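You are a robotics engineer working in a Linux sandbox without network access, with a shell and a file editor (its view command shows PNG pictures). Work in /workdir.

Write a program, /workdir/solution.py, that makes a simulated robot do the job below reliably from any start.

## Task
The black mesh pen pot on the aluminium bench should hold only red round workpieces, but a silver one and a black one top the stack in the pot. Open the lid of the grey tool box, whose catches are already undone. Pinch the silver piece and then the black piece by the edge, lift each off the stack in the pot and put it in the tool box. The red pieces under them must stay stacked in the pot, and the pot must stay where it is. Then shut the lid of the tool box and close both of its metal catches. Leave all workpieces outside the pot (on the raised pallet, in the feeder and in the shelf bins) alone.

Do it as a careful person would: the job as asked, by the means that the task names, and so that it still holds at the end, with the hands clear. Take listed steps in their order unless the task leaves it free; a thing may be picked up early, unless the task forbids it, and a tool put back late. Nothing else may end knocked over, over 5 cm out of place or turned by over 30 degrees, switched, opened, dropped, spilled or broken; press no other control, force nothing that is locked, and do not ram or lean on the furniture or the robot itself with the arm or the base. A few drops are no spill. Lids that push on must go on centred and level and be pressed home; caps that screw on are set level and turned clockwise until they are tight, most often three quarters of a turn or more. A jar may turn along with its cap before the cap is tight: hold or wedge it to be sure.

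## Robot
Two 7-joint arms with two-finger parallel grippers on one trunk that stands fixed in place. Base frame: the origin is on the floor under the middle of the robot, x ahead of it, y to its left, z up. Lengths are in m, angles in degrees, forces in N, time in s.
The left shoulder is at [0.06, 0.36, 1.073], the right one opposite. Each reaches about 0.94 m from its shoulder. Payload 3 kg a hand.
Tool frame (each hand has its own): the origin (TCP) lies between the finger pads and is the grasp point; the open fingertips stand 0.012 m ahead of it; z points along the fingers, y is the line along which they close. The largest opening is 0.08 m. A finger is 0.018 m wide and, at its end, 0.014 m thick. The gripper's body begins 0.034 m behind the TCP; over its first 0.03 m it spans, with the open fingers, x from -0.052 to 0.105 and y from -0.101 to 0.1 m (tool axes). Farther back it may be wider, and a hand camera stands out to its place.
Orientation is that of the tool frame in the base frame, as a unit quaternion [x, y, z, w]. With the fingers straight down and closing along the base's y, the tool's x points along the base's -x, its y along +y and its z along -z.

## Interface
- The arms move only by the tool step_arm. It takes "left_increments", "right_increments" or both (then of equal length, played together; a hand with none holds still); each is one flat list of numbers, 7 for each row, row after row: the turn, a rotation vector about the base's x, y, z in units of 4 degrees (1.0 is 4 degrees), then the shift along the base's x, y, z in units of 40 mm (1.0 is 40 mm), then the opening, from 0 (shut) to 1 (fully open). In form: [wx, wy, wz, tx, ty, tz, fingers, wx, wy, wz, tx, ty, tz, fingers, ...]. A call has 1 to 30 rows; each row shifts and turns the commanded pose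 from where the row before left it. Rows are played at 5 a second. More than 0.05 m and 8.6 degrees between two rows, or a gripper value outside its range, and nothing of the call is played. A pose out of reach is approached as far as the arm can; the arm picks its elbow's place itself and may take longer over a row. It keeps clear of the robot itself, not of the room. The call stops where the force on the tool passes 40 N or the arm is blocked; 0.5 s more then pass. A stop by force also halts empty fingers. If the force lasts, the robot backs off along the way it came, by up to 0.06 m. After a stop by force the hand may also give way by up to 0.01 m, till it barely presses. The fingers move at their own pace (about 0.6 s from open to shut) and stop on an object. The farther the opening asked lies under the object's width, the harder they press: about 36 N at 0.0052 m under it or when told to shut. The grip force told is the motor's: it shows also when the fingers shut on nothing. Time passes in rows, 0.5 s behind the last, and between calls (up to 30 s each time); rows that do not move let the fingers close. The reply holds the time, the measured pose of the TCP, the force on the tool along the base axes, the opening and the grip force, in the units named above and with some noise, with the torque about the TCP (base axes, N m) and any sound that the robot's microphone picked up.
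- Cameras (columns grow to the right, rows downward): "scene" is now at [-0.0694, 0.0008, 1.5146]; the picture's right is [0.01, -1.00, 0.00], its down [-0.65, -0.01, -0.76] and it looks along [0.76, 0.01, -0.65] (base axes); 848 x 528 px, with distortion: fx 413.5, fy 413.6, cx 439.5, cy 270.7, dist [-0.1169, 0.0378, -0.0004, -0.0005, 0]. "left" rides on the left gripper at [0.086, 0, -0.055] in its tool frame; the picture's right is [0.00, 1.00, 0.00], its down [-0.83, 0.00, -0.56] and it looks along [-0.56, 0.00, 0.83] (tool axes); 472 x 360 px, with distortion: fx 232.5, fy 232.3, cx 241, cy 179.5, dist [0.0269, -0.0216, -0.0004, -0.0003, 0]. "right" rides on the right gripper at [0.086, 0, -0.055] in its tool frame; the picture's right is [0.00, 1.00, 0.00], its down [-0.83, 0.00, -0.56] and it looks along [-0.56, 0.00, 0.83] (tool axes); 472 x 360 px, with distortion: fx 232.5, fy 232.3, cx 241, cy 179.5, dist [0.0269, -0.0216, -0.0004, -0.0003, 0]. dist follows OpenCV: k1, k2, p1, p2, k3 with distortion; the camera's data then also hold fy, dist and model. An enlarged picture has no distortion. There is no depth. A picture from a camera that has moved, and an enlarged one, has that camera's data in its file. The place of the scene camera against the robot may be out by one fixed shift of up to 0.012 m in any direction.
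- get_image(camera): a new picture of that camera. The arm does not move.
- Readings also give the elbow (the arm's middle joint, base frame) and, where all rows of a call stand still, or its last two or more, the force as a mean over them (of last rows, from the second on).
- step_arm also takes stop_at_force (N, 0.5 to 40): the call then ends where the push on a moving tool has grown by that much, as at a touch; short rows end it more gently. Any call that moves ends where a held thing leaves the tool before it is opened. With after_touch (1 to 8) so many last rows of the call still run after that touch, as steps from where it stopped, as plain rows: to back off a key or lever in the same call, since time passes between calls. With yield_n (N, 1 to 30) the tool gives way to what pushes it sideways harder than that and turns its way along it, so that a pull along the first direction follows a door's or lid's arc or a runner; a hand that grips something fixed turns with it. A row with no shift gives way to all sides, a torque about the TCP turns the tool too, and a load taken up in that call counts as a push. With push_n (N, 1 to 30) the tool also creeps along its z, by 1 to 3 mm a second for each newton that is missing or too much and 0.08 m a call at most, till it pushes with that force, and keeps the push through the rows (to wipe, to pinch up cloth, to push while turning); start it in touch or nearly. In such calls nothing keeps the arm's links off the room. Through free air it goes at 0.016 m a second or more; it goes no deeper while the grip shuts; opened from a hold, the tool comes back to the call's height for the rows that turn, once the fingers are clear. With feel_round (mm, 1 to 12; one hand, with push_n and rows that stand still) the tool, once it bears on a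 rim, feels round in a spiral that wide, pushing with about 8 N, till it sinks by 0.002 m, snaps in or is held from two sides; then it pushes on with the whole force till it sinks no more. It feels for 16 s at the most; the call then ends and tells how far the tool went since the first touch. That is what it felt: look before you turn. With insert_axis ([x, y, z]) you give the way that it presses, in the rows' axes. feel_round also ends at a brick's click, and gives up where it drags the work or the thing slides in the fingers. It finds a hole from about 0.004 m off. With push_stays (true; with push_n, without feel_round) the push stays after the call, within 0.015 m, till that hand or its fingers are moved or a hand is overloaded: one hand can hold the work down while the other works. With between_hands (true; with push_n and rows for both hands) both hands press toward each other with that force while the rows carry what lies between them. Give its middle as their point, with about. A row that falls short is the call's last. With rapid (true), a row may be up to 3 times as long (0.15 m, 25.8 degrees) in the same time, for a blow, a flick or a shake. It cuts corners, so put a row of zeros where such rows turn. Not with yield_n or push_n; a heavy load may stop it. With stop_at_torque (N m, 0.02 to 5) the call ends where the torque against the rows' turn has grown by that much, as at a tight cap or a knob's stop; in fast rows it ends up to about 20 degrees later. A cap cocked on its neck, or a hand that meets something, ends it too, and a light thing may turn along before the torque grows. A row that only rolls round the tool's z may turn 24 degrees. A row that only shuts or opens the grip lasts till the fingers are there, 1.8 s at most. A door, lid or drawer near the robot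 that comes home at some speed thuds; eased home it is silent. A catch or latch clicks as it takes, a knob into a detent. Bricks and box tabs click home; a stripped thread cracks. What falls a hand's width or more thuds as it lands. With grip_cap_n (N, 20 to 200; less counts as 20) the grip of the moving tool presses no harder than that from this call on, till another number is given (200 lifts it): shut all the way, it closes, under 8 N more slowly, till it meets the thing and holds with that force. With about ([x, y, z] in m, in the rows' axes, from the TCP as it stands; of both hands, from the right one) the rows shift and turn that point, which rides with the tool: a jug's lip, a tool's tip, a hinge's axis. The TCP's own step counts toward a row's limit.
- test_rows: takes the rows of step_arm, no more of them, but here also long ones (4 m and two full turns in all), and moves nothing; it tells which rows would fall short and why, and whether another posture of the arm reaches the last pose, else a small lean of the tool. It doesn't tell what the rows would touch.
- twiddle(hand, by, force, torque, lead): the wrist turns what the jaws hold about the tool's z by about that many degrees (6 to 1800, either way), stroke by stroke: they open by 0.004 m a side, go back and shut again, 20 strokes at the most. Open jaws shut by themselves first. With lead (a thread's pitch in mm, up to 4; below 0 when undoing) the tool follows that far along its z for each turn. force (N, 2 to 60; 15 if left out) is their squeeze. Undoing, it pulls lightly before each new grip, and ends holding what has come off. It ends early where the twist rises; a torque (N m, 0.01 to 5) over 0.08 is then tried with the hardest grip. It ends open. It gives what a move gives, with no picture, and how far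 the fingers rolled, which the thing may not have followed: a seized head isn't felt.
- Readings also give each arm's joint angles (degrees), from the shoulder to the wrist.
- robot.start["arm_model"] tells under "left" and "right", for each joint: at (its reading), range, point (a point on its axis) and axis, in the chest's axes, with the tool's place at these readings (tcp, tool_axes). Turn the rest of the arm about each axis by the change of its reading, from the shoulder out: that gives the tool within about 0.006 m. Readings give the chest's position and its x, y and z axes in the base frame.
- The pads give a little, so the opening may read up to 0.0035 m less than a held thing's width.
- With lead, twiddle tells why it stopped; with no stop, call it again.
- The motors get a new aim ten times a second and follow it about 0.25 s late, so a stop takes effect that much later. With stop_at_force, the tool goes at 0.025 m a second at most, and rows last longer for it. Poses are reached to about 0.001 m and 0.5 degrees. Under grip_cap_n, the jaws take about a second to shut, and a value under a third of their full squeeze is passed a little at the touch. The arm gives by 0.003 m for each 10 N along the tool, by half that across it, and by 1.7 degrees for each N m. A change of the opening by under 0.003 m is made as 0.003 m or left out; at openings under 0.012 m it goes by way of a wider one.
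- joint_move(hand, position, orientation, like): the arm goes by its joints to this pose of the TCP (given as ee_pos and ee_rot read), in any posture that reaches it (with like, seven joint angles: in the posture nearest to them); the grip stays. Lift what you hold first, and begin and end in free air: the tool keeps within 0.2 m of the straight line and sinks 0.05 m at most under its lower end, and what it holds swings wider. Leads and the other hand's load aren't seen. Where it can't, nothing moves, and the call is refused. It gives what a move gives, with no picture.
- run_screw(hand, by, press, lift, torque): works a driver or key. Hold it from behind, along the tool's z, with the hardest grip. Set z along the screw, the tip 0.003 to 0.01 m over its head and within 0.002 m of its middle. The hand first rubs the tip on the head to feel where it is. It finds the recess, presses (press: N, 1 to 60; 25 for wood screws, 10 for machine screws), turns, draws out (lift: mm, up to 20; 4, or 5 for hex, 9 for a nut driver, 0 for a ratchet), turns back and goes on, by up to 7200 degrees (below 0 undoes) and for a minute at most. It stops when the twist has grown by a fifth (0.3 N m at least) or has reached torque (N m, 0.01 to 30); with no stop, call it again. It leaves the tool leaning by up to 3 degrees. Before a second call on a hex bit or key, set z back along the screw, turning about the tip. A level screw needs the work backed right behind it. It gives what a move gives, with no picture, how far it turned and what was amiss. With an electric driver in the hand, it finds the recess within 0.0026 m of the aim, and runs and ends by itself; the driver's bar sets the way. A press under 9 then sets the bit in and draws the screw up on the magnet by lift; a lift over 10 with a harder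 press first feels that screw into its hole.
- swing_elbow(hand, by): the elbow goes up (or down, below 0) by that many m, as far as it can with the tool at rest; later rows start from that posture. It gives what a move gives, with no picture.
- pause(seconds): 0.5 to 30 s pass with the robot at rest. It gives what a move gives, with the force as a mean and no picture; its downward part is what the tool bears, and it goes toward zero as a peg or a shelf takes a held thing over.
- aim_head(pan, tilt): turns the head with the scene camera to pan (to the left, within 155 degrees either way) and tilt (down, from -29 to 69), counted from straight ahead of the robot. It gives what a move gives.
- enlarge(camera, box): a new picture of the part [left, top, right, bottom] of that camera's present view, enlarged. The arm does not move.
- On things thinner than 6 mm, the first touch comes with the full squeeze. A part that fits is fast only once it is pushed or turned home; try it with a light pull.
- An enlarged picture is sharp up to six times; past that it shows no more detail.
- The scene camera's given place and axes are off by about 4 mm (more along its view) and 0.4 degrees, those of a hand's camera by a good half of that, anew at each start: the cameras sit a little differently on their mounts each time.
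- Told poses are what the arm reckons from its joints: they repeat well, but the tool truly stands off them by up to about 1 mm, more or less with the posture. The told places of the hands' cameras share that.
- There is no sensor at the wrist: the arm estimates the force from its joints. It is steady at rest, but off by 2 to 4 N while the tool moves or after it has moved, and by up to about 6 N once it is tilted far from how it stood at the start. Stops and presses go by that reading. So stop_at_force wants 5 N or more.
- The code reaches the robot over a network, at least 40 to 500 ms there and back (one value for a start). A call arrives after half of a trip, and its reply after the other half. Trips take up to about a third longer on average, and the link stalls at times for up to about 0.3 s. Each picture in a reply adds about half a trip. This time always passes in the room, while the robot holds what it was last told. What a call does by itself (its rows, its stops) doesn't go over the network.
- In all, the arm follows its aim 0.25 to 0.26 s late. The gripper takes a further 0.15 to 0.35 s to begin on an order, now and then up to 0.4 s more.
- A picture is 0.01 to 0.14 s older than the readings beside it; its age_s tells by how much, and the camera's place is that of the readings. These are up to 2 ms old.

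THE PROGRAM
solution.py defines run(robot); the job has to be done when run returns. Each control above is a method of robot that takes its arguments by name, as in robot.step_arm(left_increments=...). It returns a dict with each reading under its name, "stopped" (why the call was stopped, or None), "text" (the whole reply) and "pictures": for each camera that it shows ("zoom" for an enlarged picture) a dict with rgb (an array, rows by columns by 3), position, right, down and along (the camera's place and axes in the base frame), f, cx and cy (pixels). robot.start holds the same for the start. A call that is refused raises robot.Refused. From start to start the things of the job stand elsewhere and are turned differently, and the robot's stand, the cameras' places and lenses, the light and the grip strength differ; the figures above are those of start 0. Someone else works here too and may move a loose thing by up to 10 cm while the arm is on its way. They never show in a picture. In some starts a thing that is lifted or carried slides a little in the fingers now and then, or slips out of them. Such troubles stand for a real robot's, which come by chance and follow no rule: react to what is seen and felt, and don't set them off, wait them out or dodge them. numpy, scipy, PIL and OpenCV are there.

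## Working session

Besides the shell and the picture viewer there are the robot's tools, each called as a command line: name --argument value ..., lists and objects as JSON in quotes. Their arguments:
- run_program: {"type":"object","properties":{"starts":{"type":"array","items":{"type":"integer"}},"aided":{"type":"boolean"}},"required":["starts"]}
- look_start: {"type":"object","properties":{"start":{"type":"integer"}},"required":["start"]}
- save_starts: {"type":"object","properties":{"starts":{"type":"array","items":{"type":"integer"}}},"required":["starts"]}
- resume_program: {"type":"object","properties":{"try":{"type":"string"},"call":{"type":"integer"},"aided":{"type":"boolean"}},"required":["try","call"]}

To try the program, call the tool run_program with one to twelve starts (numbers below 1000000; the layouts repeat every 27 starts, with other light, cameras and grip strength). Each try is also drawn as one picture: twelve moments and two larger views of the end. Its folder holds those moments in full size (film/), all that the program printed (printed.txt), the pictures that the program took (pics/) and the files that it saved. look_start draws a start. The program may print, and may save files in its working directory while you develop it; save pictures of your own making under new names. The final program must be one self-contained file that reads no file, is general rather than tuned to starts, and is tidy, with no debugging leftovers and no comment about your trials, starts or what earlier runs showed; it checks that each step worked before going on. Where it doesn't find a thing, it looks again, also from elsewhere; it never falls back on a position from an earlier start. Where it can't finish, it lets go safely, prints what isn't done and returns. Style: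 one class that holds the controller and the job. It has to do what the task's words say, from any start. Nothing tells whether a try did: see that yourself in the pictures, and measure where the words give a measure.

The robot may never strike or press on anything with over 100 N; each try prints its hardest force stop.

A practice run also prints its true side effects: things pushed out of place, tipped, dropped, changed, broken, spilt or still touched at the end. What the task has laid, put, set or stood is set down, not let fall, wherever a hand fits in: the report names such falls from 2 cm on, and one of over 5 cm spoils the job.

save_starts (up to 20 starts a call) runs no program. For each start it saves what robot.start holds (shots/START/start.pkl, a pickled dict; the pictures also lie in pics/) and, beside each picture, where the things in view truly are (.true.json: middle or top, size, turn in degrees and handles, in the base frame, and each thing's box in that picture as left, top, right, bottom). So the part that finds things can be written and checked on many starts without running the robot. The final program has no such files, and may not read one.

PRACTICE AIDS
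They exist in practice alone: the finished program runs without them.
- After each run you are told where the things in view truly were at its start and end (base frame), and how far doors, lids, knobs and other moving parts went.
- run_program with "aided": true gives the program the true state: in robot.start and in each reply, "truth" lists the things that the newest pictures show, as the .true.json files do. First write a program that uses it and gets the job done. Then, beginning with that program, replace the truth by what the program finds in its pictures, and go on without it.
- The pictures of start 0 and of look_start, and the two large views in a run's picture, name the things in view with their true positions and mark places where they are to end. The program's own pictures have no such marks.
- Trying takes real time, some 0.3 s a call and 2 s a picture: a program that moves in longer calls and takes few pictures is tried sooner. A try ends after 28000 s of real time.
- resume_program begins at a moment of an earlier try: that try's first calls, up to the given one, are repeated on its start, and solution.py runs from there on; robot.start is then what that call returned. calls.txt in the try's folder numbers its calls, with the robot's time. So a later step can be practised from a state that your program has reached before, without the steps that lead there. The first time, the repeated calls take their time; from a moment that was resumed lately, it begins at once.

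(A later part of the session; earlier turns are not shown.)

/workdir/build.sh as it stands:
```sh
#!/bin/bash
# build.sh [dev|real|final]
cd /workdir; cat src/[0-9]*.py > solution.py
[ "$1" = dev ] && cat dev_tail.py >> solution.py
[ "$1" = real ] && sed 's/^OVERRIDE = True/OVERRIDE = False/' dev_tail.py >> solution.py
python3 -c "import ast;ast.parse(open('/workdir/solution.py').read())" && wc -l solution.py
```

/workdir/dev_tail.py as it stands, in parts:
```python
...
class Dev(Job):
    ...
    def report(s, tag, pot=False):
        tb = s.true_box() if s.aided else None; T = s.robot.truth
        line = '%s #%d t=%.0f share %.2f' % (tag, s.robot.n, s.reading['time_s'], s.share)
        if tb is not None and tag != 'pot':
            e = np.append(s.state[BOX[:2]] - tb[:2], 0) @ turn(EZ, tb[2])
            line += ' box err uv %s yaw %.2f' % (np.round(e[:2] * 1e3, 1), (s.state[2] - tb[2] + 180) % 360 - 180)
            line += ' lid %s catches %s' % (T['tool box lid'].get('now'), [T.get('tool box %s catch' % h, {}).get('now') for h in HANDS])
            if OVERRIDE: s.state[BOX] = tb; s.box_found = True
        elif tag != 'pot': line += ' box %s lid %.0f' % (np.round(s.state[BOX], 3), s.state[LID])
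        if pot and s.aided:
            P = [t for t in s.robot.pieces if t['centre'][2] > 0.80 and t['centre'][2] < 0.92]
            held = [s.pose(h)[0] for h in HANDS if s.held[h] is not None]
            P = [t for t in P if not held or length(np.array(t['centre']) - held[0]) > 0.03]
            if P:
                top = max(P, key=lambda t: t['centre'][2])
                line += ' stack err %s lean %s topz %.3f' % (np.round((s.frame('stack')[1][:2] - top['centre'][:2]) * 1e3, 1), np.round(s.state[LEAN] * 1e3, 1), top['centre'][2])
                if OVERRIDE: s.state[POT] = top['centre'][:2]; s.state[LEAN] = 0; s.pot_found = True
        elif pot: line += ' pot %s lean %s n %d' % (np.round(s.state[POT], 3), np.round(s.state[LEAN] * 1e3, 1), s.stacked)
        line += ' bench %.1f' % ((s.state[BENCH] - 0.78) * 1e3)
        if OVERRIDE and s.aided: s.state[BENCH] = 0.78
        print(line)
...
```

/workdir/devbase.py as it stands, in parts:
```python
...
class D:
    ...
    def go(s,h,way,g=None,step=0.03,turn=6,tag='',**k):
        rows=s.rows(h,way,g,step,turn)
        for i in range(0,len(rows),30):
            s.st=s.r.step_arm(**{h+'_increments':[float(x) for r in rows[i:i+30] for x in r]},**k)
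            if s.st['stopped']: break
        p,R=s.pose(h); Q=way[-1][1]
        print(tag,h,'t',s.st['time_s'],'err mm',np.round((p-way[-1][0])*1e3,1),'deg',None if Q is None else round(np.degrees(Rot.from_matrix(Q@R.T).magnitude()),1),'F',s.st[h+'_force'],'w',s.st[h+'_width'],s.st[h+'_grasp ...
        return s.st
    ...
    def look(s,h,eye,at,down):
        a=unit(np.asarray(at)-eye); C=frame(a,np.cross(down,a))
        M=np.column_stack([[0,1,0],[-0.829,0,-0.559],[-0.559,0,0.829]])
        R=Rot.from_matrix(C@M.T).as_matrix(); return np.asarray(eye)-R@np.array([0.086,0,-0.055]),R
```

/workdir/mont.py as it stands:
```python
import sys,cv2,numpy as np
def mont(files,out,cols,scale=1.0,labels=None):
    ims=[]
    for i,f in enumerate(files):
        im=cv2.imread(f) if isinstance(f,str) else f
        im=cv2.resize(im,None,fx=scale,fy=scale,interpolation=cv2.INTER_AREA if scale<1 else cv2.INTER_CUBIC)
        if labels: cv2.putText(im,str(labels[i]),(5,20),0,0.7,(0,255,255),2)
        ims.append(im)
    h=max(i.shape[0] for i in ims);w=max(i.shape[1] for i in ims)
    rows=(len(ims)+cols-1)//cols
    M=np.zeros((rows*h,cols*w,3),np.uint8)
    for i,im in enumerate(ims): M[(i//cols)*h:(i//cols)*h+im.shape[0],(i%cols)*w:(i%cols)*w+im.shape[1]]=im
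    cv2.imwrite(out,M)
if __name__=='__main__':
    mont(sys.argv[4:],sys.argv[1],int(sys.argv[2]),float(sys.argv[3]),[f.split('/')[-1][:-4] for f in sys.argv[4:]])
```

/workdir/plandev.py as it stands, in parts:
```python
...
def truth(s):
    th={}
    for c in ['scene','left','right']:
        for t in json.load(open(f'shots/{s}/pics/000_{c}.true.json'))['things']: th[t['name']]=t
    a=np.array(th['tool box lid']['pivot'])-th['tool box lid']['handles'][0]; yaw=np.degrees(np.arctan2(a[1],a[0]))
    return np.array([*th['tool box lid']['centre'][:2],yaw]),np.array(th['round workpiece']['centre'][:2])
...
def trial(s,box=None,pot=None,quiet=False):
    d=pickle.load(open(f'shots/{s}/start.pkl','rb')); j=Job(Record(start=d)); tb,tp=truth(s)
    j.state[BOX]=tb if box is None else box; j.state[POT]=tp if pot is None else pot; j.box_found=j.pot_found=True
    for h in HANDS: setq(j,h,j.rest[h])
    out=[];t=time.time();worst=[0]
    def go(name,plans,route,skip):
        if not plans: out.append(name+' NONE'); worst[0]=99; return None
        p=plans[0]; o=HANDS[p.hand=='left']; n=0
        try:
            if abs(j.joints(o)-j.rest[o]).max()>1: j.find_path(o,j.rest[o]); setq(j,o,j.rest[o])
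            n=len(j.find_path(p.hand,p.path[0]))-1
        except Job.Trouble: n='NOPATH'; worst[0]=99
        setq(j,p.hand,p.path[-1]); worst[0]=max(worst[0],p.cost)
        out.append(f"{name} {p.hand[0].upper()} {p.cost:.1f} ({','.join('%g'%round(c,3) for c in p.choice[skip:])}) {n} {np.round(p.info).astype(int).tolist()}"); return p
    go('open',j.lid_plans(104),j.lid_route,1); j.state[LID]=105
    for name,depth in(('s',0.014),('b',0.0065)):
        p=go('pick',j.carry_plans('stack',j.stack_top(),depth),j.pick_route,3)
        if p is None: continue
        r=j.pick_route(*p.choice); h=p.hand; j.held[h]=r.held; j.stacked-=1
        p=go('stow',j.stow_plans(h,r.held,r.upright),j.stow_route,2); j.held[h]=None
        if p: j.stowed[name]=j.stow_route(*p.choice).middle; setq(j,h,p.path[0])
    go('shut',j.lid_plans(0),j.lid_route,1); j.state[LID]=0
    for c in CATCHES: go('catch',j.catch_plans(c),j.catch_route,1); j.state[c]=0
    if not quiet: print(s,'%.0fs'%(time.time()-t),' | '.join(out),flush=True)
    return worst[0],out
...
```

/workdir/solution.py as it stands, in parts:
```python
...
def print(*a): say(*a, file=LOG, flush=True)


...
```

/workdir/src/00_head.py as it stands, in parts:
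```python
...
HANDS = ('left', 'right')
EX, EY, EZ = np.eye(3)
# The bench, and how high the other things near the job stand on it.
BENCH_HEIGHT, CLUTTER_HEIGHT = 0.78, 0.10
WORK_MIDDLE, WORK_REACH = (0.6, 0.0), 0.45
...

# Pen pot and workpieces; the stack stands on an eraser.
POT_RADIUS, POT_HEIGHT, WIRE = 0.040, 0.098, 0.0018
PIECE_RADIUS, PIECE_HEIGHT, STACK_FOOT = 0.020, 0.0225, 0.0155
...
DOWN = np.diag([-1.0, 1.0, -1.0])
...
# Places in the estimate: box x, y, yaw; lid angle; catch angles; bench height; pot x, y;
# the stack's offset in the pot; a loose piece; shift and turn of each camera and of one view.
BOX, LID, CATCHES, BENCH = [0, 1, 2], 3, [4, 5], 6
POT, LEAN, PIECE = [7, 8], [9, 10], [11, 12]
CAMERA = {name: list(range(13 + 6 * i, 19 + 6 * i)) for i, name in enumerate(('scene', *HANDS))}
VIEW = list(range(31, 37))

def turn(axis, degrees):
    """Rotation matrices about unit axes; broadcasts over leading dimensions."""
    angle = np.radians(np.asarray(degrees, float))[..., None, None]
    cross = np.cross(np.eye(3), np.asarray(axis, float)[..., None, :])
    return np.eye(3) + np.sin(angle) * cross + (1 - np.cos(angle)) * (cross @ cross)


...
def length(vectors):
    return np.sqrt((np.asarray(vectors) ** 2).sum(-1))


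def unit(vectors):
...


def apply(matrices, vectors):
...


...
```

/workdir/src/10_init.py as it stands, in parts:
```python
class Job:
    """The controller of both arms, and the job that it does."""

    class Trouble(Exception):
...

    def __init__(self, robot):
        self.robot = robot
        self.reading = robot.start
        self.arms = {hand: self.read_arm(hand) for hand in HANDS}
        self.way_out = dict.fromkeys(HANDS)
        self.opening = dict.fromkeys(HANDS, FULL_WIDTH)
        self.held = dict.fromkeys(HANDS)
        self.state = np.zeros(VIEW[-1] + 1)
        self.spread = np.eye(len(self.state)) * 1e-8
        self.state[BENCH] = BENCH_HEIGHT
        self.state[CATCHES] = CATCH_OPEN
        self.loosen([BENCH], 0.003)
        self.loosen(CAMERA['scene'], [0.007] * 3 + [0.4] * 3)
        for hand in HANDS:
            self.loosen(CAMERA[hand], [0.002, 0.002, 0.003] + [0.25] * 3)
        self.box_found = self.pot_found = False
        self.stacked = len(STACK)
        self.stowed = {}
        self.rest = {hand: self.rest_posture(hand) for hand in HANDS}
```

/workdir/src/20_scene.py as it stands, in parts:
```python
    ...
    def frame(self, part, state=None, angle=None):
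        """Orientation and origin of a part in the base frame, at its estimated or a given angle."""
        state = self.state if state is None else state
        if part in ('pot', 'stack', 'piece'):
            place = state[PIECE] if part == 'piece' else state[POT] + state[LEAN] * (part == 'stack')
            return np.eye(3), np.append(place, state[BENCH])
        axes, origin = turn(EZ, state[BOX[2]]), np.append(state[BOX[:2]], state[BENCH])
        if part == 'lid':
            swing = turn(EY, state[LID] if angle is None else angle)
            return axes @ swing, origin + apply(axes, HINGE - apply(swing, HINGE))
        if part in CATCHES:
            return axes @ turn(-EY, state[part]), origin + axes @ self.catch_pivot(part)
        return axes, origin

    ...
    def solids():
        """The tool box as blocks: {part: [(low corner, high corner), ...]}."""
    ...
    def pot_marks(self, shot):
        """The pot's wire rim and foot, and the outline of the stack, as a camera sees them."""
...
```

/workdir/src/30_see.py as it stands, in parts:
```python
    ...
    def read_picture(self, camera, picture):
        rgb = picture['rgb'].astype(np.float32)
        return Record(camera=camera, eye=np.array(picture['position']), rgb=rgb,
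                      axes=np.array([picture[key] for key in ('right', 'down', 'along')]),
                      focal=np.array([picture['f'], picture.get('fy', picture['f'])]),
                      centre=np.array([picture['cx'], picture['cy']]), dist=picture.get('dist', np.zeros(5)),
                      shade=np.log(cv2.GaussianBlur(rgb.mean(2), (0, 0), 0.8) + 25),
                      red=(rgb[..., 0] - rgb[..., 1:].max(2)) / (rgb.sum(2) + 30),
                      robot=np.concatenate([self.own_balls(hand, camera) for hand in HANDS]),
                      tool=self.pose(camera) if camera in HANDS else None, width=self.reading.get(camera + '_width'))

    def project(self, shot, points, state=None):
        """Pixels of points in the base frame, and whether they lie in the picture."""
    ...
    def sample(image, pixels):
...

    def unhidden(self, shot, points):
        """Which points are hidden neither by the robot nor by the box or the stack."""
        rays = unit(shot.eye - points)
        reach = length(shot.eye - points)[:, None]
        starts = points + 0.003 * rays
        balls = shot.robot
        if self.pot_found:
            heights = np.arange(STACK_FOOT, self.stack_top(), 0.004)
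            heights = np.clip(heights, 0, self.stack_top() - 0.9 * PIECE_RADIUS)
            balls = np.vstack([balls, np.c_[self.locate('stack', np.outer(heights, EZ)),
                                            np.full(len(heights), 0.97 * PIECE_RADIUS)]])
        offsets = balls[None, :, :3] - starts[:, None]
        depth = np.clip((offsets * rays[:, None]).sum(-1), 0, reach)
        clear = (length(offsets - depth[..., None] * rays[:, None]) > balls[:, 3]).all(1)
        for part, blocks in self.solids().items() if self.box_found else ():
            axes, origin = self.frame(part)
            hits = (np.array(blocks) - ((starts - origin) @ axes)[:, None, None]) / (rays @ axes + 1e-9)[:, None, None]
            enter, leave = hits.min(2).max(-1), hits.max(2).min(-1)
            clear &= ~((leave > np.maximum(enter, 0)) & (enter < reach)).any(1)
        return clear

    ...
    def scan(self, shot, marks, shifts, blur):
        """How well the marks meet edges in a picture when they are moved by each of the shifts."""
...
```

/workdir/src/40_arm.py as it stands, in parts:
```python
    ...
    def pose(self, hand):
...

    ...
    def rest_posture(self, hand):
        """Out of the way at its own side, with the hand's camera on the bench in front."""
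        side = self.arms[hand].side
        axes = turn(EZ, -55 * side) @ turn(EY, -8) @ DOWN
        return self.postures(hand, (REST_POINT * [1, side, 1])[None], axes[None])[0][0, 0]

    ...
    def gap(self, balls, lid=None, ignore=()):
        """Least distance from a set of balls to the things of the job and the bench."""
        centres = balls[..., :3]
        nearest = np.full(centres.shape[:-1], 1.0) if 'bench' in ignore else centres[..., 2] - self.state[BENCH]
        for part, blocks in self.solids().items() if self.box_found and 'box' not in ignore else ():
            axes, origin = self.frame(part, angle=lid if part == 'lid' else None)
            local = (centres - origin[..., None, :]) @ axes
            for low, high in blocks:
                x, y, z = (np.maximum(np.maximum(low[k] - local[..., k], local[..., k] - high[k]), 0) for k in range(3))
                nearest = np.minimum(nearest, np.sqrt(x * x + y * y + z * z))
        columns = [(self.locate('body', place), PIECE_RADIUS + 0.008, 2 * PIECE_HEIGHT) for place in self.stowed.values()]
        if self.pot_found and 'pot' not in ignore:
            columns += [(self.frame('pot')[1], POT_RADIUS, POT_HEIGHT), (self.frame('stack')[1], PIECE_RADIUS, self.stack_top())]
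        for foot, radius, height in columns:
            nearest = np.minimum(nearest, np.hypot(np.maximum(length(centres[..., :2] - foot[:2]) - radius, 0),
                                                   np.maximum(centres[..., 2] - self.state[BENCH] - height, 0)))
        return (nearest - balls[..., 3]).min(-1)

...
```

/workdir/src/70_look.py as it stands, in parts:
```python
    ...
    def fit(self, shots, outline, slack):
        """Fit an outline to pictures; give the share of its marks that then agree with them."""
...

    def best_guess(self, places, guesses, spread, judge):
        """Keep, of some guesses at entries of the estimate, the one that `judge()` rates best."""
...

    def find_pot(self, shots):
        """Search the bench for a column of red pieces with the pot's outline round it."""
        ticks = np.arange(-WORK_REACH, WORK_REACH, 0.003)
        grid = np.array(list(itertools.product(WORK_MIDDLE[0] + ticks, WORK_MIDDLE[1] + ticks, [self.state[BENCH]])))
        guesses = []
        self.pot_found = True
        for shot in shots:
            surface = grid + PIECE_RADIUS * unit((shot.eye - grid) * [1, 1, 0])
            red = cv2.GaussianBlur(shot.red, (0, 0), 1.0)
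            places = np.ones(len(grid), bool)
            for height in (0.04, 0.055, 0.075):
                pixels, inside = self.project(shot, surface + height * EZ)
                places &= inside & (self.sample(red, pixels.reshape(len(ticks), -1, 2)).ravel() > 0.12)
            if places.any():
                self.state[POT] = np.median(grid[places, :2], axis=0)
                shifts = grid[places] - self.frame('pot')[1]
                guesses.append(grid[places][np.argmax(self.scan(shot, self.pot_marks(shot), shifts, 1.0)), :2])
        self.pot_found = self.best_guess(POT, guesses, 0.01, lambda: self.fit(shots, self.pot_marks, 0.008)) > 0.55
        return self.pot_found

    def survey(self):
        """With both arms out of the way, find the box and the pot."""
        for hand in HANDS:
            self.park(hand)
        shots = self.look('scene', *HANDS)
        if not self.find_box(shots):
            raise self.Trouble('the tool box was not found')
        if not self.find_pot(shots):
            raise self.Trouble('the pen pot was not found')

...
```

View /workdir/v/m.png

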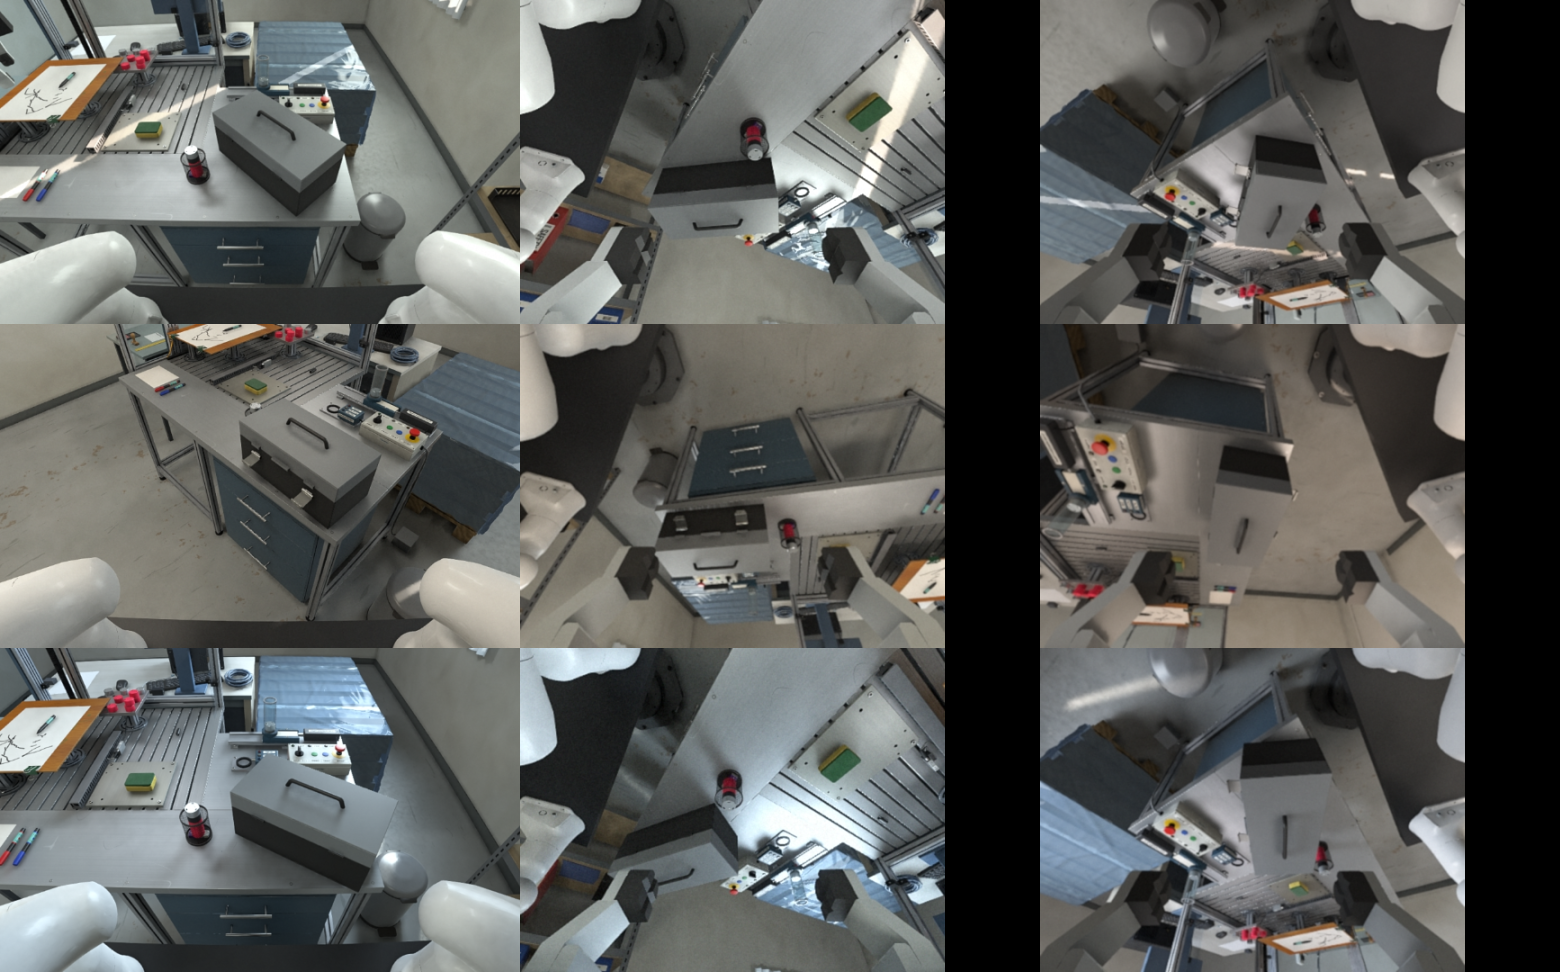

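```bash
cd /workdir; cat devbase.py > solution.py; cat >> solution.py <<'E'

def run(robot):
    d=D(robot); out=[]
    def snap(h):
        r=robot.enlarge(camera=h,box=[0,0,472,360]); out.append(r['pictures']['zoom']); print([(t['name'],t['centre'],t.get('size')) for t in r['truth'] if 'tool box' not in t['name'] and 'round' not in t['name']])
    robot.aim_head(pan=-15,tilt=38)
    h='right'
    for eye,at in (((0.62,-0.25,1.2),(0.85,-0.18,0.8)),((0.6,-0.05,1.15),(0.88,-0.1,0.8)),((0.66,-0.42,1.1),(0.86,-0.18,0.8))):
        p,R=d.look(h,np.array(eye),np.array(at),np.array([1,0,0.5])); d.go(h,[(p,R)]); snap(h)
    pickle.dump(out,open('z.pkl','wb'))
E
```

```text
(no output)
```

run_program --starts '[1]' --aided true

```text
start 1: the program ran to its end; ended at 12 s after 7 calls; force stops 0; side effects: none; picture: runs/011_start1/film.png
truly, at the start (base frame, m): tool box lid middle [0.432, -0.124, 0.946], turned to -0.0 degrees (shut 0.0, open 105.0); round workpiece middle [0.48, 0.21, 0.897], turned -90.0 degrees; tool box middle [0.43, -0.125, 0.841], turned 7.0 degrees; round workpiece middle [0.48, 0.21, 0.874], turned -90.0 degrees; tool box left catch middle [0.289, -0.03, 0.861], turned to 100.0 degrees (shut 0.0, open 100.0); tool box right catch middle [0.317, -0.252, 0.861], turned to 100.0 degrees (shut 0.0, open 100.0); round workpiece middle [0.48, 0.21, 0.852], turned -90.0 degrees
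truly, at the end (base frame, m): tool box lid middle [0.432, -0.124, 0.946], turned to -0.0 degrees (shut 0.0, open 105.0); round workpiece middle [0.48, 0.21, 0.897], turned -90.0 degrees; tool box middle [0.43, -0.125, 0.841], turned 7.0 degrees; round workpiece middle [0.48, 0.21, 0.874], turned -90.0 degrees; tool box left catch middle [0.289, -0.03, 0.861], turned to 100.0 degrees (shut 0.0, open 100.0); tool box right catch middle [0.317, -0.252, 0.861], turned to 100.0 degrees (shut 0.0, open 100.0); round workpiece middle [0.48, 0.21, 0.852], turned -90.0 degrees; emergency stop button middle [0.825, -0.268, 0.859], slid to 0.0 (shut 0.0, open 0.006); TEST key middle [0.82, -0.216, 0.837], slid to -0.0 (shut 0.0, open 0.002); FEED key middle [0.82, -0.175, 0.837], slid to -0.0 (shut 0.0, open 0.002); main switch middle [0.822, -0.118, 0.845], turned to 0.0 degrees (shut 0.0, open 90.0); feeder pusher middle [0.98, -0.087, 0.812], slid to 0.0 (shut 0.0, open 0.075)
truly, parts that move: tool box lid turns from 0 (shut) to 105 (open) degrees: -0 at the start, -0 to -0 on the way, -0 at the end; tool box left catch turns from 0 (shut) to 100 (open) degrees: 100 at the start, 100 to 100 on the way, 100 at the end; tool box right catch turns from 0 (shut) to 100 (open) degrees: 100 at the start, 100 to 100 on the way, 100 at the end; emergency stop button slides from 0 (shut) to 6 (open) mm: 0 at the start, 0 to 0 on the way, 0 at the end; TEST key slides from 0 (shut) to 2 (open) mm: -0 at the start, -0 to -0 on the way, -0 at the end; FEED key slides from 0 (shut) to 2 (open) mm: -0 at the start, -0 to -0 on the way, -0 at the end; main switch turns from 0 (shut) to 90 (open) degrees: 0 at the start, 0 to 0 on the way, 0 at the end; feeder pusher slides from 0 (shut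) to 75 (open) mm: 0 at the start, 0 to 0 on the way, 0 at the end
 right t 4.2 err mm [ 0.  -0.3  0.5] deg 0.4 F [1.1, 0.7, 1.4] w 0.0799 0.2 stop None {}
[('emergency stop button', [0.825, -0.268, 0.859], None), ('TEST key', [0.82, -0.216, 0.837], None), ('FEED key', [0.82, -0.175, 0.837], None), ('main switch', [0.822, -0.118, 0.845], None)]
 right t 8.2 err mm [ 0.8  0.1 -1.1] deg 0.5 F [0.4, 0.1, 0.6] w 0.0799 0.0 stop None {}
[('main switch', [0.822, -0.118, 0.845], None), ('FEED key', [0.82, -0.175, 0.837], None), ('TEST key', [0.82, -0.216, 0.837], None), ('emergency stop button', [0.825, -0.268, 0.859], None), ('feeder pusher', [0.98, -0.087, 0.812], None), ('pen pot', [0.48, 0.21, 0.829], [0.08, 0.08, 0.098])]
 right t 11.7 err mm [-0.2  0.7  0.4] deg 0.2 F [1.4, -1.7, 0.9] w 0.0799 0.1 stop None {}
[('emergency stop button', [0.825, -0.268, 0.859], None), ('TEST key', [0.82, -0.216, 0.837], None), ('FEED key', [0.82, -0.175, 0.837], None), ('main switch', [0.822, -0.118, 0.845], None), ('feeder pusher', [0.98, -0.087, 0.812], None)]
```

```bash
cd /workdir; python3 - <<'E'
import pickle,numpy as np,cv2
from mont import mont
Z=pickle.load(open('runs/011_start1/z.pkl','rb'))
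def ortho(p,h):
    xs=np.arange(1.05,0.70,-0.001); ys=np.arange(0.10,-0.38,-0.001)
    P=np.dstack([*np.meshgrid(ys,xs)[::-1],np.full((len(xs),len(ys)),0.78+h)])-p['position']
    m=np.dstack([P@p['right']/(P@p['along'])*p['f']+p['cx'],P@p['down']/(P@p['along'])*p['f']+p['cy']]).astype(np.float32)
    im=cv2.remap(np.ascontiguousarray(p['rgb'][...,::-1]),m,None,cv2.INTER_LINEAR)
    for i,x in enumerate(xs):
        if round(x*1000)%50==0: im[i,::4]=(0,255,255); cv2.putText(im,'%.2f'%x,(0,i),0,0.4,(0,255,255))
    for i,y in enumerate(ys):
        if round(y*1000)%50==0: im[::4,i]=(0,255,255); cv2.putText(im,'%.2f'%y,(i,10),0,0.4,(0,255,255))
    return im
mont([cv2.resize(p['rgb'][...,::-1],(480,366)) for p in Z]+[ortho(p,0.055) for p in Z],'v/m.png',3,1.1)
E
```

```text
(no output)
```

View /workdir/v/m.png

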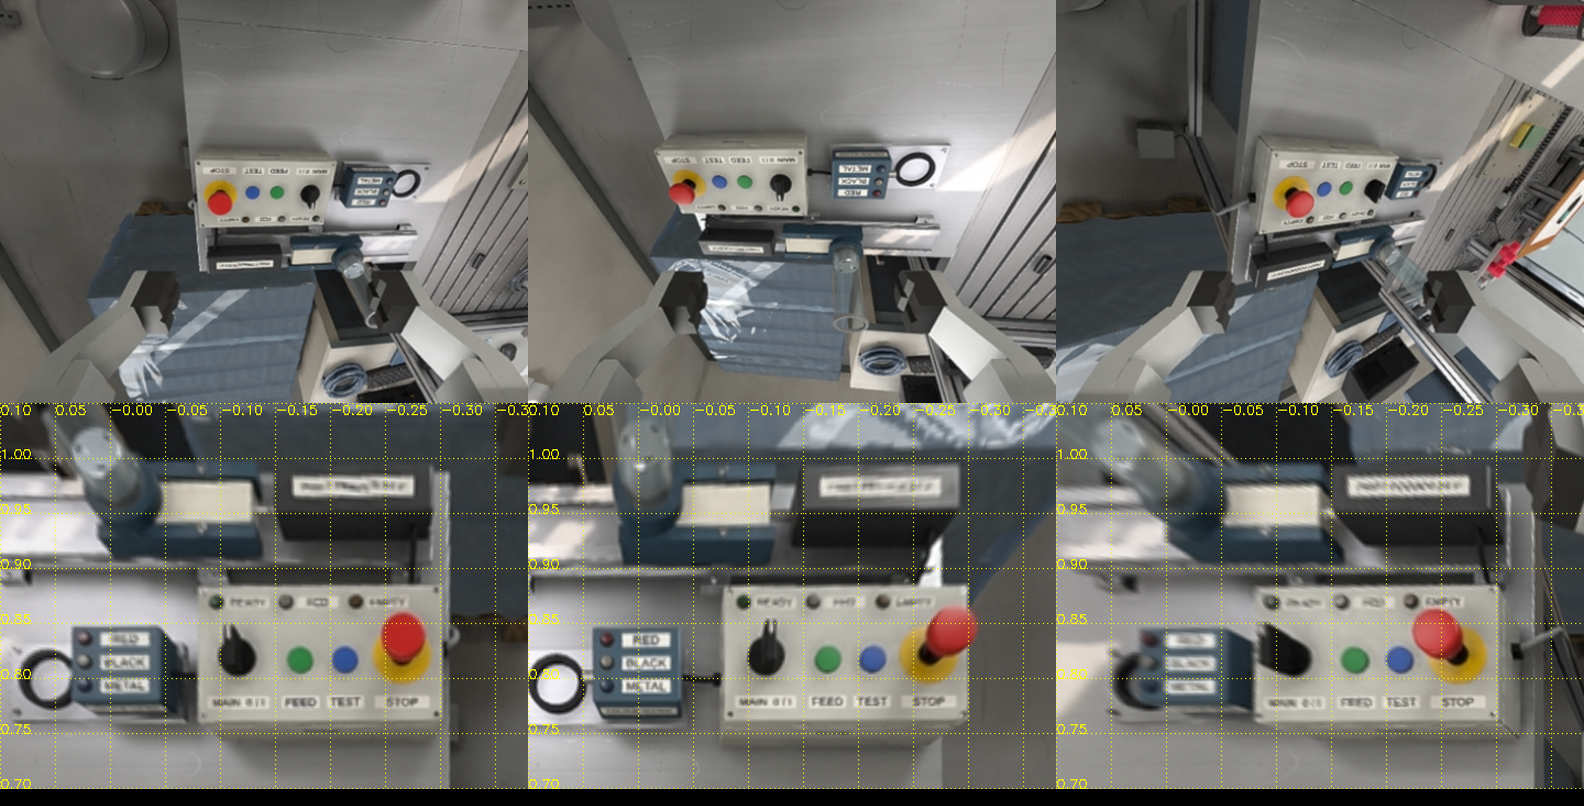

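```bash
cd /workdir; python3 - <<'E'
p='/workdir/src/00_head.py'; s=open(p).read()
s=s.replace("BENCH_HEIGHT, CLUTTER_HEIGHT = 0.78, 0.10","BENCH_HEIGHT, CLUTTER_HEIGHT = 0.78, 0.07")
s=s.replace("# Pen pot and workpieces","""# Control box with the colour tester and the feeder, from the foot of its green key.
GREEN_KEY, BLUE_KEY, STOP_COLLAR = np.array([(0, 0, 0.058), (0, -0.041, 0.058), (0, -0.093, 0.056)])
PANEL_BLOCKS = [((-0.065, -0.14, 0), (0.07, 0.22, 0.063)), ((-0.03, -0.125, 0), (0.035, 0.085, 0.105)),
                ((0.07, -0.14, 0), (0.21, 0.34, 0.08)), ((0.125, 0.125, 0), (0.2, 0.2, 0.215))]

# Pen pot and workpieces""")
s=s.replace("the stack's offset in the pot; a loose piece; shift","the stack's offset in the pot; a loose piece; the control box; shift")
s=s.replace("POT, LEAN, PIECE = [7, 8], [9, 10], [11, 12]","POT, LEAN, PIECE, PANEL = [7, 8], [9, 10], [11, 12, 13], [14, 15, 16]")
s=s.replace("range(13 + 6 * i, 19 + 6 * i)","range(17 + 6 * i, 23 + 6 * i)").replace("range(31, 37)","range(35, 41)")
open(p,'w').write(s)
p='/workdir/src/10_init.py'; s=open(p).read()
s=s.replace("self.box_found = self.pot_found = False","self.box_found = self.pot_found = self.panel_found = False")
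open(p,'w').write(s)
p='/workdir/src/20_scene.py'; s=open(p).read()
a=s.index("        if part in ('pot', 'stack', 'piece')"); b=s.index("        if part == 'lid':")
s=s[:a]+"""        if part in ('pot', 'stack'):
            return np.eye(3), np.append(state[POT] + state[LEAN] * (part == 'stack'), state[BENCH])
        x, y, yaw = state[{'piece': PIECE, 'panel': PANEL}.get(part, BOX)]
        axes, origin = turn(EZ, yaw), np.array([x, y, state[BENCH]])
"""+s[b:]
open(p,'w').write(s)
p='/workdir/src/30_see.py'; s=open(p).read()
s=s.replace("                      red=(rgb[..., 0] - rgb[..., 1:].max(2)) / (rgb.sum(2) + 30),\n","")
s=s.replace("camera=camera, eye=np.array(picture['position']), rgb=rgb,","camera=camera, eye=np.array(picture['position']), rgb=cv2.GaussianBlur(rgb, (0, 0), 1.0),")
s=s.replace("    def unhidden(",'''    def tint(self, shot, points, channels):
        """How far some colour channels outweigh the others at points (rows, columns, 3)."""
        pixels, inside = self.project(shot, points)
        rgb = self.sample(shot.rgb, pixels)
        excess = rgb[..., channels].min(-1) - np.delete(rgb, channels, -1).max(-1)
        return inside * np.maximum(excess, 0) / (rgb.sum(-1) + 30)

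    def unhidden(''')
open(p,'w').write(s)
p='/workdir/src/40_arm.py'; s=open(p).read()
s=s.replace("""        for part, blocks in self.solids().items() if self.box_found and 'box' not in ignore else ():
""","""        solids = self.solids() if self.box_found and 'box' not in ignore else {}
        if self.panel_found:
            solids['panel'] = PANEL_BLOCKS
        for part, blocks in solids.items():
""")
s=s.replace("turn(EY, -8) @ DOWN","turn(EY, -15) @ DOWN")
open(p,'w').write(s)
p='/workdir/src/70_look.py'; s=open(p).read()
a=s.index("    def find_pot"); b=s.index("    def survey")
s=s[:a]+'''    def bench_grid(self, reach, cell):
        ticks = np.arange(-reach, reach, cell)
        return np.stack(np.broadcast_arrays(WORK_MIDDLE[0] + ticks[:, None], WORK_MIDDLE[1] + ticks, self.state[BENCH]), -1)

    def find_pot(self, shots):
        """Search the bench for a column of red pieces with the pot's outline round it."""
        grid, guesses = self.bench_grid(WORK_REACH, 0.003), []
        self.pot_found = True
        for shot in shots:
            surface = grid + PIECE_RADIUS * unit((shot.eye - grid) * [1, 1, 0])
            places = grid[np.min([self.tint(shot, surface + z * EZ, [0]) for z in (0.04, 0.055, 0.075)], axis=0) > 0.12]
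            if len(places):
                self.state[POT] = np.median(places[:, :2], axis=0)
                scores = self.scan(shot, self.pot_marks(shot), places - self.frame('pot')[1], 1.0)
                guesses.append(places[np.argmax(scores), :2])
        self.pot_found = self.best_guess(POT, guesses, 0.01, lambda: self.fit(shots, self.pot_marks, 0.008)) > 0.55
        return self.pot_found

    def find_panel(self, shots):
        """Search the bench for the control box's row of a green key, a blue key and a yellow collar."""
        grid, yaws, best = self.bench_grid(WORK_REACH + 0.2, 0.003), np.arange(0, 360, 2.0), 0.05
        collar = STOP_COLLAR + 0.019 * apply(turn(EZ, np.arange(0, 360, 45)), EX)
        for shot in shots:
            green = self.tint(shot, grid + GREEN_KEY, [1])
            places = grid[green > 0.04][:, None]
            if not len(places):
                continue
            blue = self.tint(shot, places + turn(EZ, yaws) @ BLUE_KEY, [2])
            yellow = np.mean([self.tint(shot, places + turn(EZ, yaws) @ point, [0, 1]) for point in collar], axis=0)
            scores = np.cbrt(green[green > 0.04][:, None] * blue * yellow)
            place, yaw = np.unravel_index(np.argmax(scores), scores.shape)
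            self.dbg.append((shot.camera[0], round(float(scores.max()),3), np.round(places[place,0,:2]-self.tp,3).tolist(), yaws[yaw]))
            if scores[place, yaw] > best:
                best, self.state[PANEL], self.panel_found = scores[place, yaw], (*places[place, 0, :2], yaws[yaw]), True
        return self.panel_found

'''+s[b:]
s=s.replace("""        if not self.find_pot(shots):""","""        self.find_panel(shots)
        if not self.find_pot(shots):""")
open(p,'w').write(s)
E
cat > pan.py <<'E'
from plandev import *
for s in range(27):
    d=pickle.load(open(f'shots/{s}/start.pkl','rb')); j=Job(Record(start=d)); tb,j.tp=truth(s); t=time.time(); j.dbg=[]
    shots=[j.read_picture(c,d['pictures'][c]) for c in CAMERA]
    j.find_panel(shots); print(s,'%.1f'%(time.time()-t),' '.join(f'{a} {b} {c} {d:.0f} |' for a,b,c,d in j.dbg))
E
OMP_NUM_THREADS=1 python3 pan.py
```

```text
0 0.3 s 0.0 [0.153, 0.177] 0 | l 0.101 [0.33, -0.384] 4 | r 0.172 [0.33, -0.387] 4 |
1 0.3 s 0.143 [0.328, -0.377] 2 | l 0.14 [0.334, -0.38] 4 | r 0.19 [0.331, -0.386] 4 |
2 0.3 s 0.142 [0.329, -0.377] 2 | l 0.143 [0.326, -0.386] 4 | r 0.174 [0.332, -0.389] 4 |
3 0.3 s 0.215 [-0.03, -0.512] 316 | l 0.0 [0.252, 0.004] 0 | r 0.17 [-0.03, -0.515] 316 |
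4 0.3 s 0.16 [0.328, -0.377] 4 | l 0.161 [0.331, -0.386] 4 | r 0.203 [0.337, -0.386] 4 |
5 0.3 s 0.073 [0.347, -0.377] 2 | l 0.12 [0.335, -0.383] 6 | r 0.189 [0.335, -0.386] 4 |
6 0.3 s 0.007 [0.22, 0.247] 202 | l 0.175 [0.337, -0.389] 4 | r 0.194 [0.343, -0.383] 2 |
7 0.3 s 0.103 [0.34, -0.379] 358 | l 0.132 [0.34, -0.391] 4 | r 0.141 [0.337, -0.379] 4 |
8 0.3 s 0.118 [0.346, -0.392] 6 | l 0.186 [0.331, -0.383] 8 | r 0.199 [0.34, -0.389] 2 |
9 0.3 s 0.0 [0.168, 0.193] 0 | l 0.118 [0.333, -0.389] 4 | r 0.153 [0.342, -0.383] 2 |
10 0.3 s 0.132 [0.346, -0.367] 0 | l 0.178 [0.337, -0.388] 4 | r 0.153 [0.334, -0.382] 4 |
11 0.3 s 0.11 [0.344, -0.373] 2 | l 0.134 [0.329, -0.382] 6 | r 0.174 [0.338, -0.385] 2 |
12 0.3 s 0.0 [0.154, 0.193] 0 | l 0.0 [0.181, 0.184] 0 | r 0.171 [0.34, -0.392] 2 |
13 0.3 s 0.0 [0.17, 0.187] 0 | l 0.0 [0.173, 0.193] 0 |
14 0.3 s 0.135 [0.352, -0.381] 6 | l 0.132 [0.334, -0.387] 4 | r 0.182 [0.334, -0.387] 4 |
15 0.3 s 0.131 [0.338, -0.394] 4 | l 0.128 [0.335, -0.385] 4 | r 0.174 [0.335, -0.391] 4 |
16 0.3 s 0.058 [0.343, -0.368] 2 | l 0.073 [0.331, -0.386] 4 | r 0.183 [0.34, -0.386] 2 |
17 0.2 s 0.0 [0.17, 0.187] 0 | l 0.126 [0.335, -0.383] 2 | r 0.181 [0.335, -0.389] 2 |
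18 0.3 s 0.0 [0.156, 0.196] 0 | l 0.0 [0.18, 0.193] 0 | r 0.0 [0.174, 0.175] 0 |
19 0.3 s 0.0 [0.17, 0.182] 0 | l 0.116 [0.335, -0.385] 4 | r 0.171 [0.338, -0.388] 0 |
20 0.2 s 0.0 [0.257, -0.021] 0 | l 0.03 [0.053, -0.492] 58 | r 0.156 [-0.034, -0.513] 318 |
21 0.3 s 0.0 [0.158, 0.188] 0 | l 0.0 [0.173, 0.185] 0 | r 0.0 [0.182, 0.161] 0 |
22 0.2 s 0.0 [0.159, 0.195] 0 | l 0.0 [0.174, 0.189] 0 | r 0.138 [0.336, -0.39] 358 |
23 0.3 s 0.0 [0.191, 0.184] 0 | l 0.116 [0.335, -0.386] 2 | r 0.187 [0.338, -0.386] 2 |
24 0.3 s 0.124 [0.335, -0.384] 2 | l 0.138 [0.341, -0.387] 2 | r 0.158 [0.344, -0.387] 2 |
25 0.3 s 0.0 [0.171, 0.185] 0 | l 0.141 [0.336, -0.382] 4 |
26 0.3 s 0.142 [0.335, -0.4] 4 | l 0.0 [0.173, 0.194] 0 | r 0.137 [0.335, -0.385] 4 |
```

```bash
cd /workdir; python3 - <<'E'
p='/workdir/src/00_head.py'; s=open(p).read()
s=s.replace("(0, -0.093, 0.056)","(0.005, -0.093, 0.056)")
open(p,'w').write(s)
p='/workdir/src/70_look.py'; s=open(p).read()
s=''.join(l for l in s.splitlines(True) if 'self.dbg' not in l).replace("np.arange(0, 360, 2.0), 0.05","np.arange(0, 360, 2.0), 0.08")
open(p,'w').write(s)
p='/workdir/dev_tail.py'; s=open(p).read()
s=s.replace("        line += ' bench","""        for h in HANDS:
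            if s.held[h] is not None and s.aided:
                p, R = s.pose(h)
                line += ''.join(' HELD off %s tilt %s' % (np.round(((t['centre'] - p) @ R - s.held[h]) * 1e3, 1), t['tilt']) for t in s.robot.pieces if length(t['centre'] - p) < 0.04)
        if tag == 'survey': line += ' panel %s %s' % (s.panel_found, np.round(s.state[PANEL], 3))
        line += ' bench""")
open(p,'w').write(s)
p='/workdir/plandev.py'; s=open(p).read()
s=s.replace("    for h in HANDS: setq","    a=-45 if s in(3,20) else 0; j.state[PANEL]=[*(tp+(turn(EZ,a)@[0.338,-0.382,0])[:2]),a]; j.panel_found=True\n    for h in HANDS: setq")
open(p,'w').write(s)
E
./build.sh dev; export OMP_NUM_THREADS=1; (python3 plandev.py 2 8 12 > v/p1.txt &  python3 plandev.py 15 16 > v/p2.txt; wait); cat v/p1.txt v/p2.txt | sed -e 's/open.*shut [^|]*| //'
```

```text
1193 solution.py
2 6s catch R 2.0 (0,41,0,0) 1 [16, 88, 193, 32] | catch R 2.1 (0,41,0,0) 1 [15, 88, 193, 53]
8 7s catch L 3.2 (0,34,0,1) 1 [13, 74, 189, 34] | catch L 2.5 (0,41,-16,0) 1 [14, 84, 189, 59]
12 10s catch R 2.0 (180,50,0,0) 1 [20, 107, 242, 35] | catch R 2.7 (145,34,0,0) 1 [10, 75, 219, 49]
15 8s catch R 2.0 (0,41,0,0) 1 [16, 88, 217, 51] | catch NONE
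16 13s catch R 1.9 (0,41,0,0) 2 [16, 88, 195, 48] | catch R 4.8 (145,28,0,0) 2 [4, 63, 190, 36]
```

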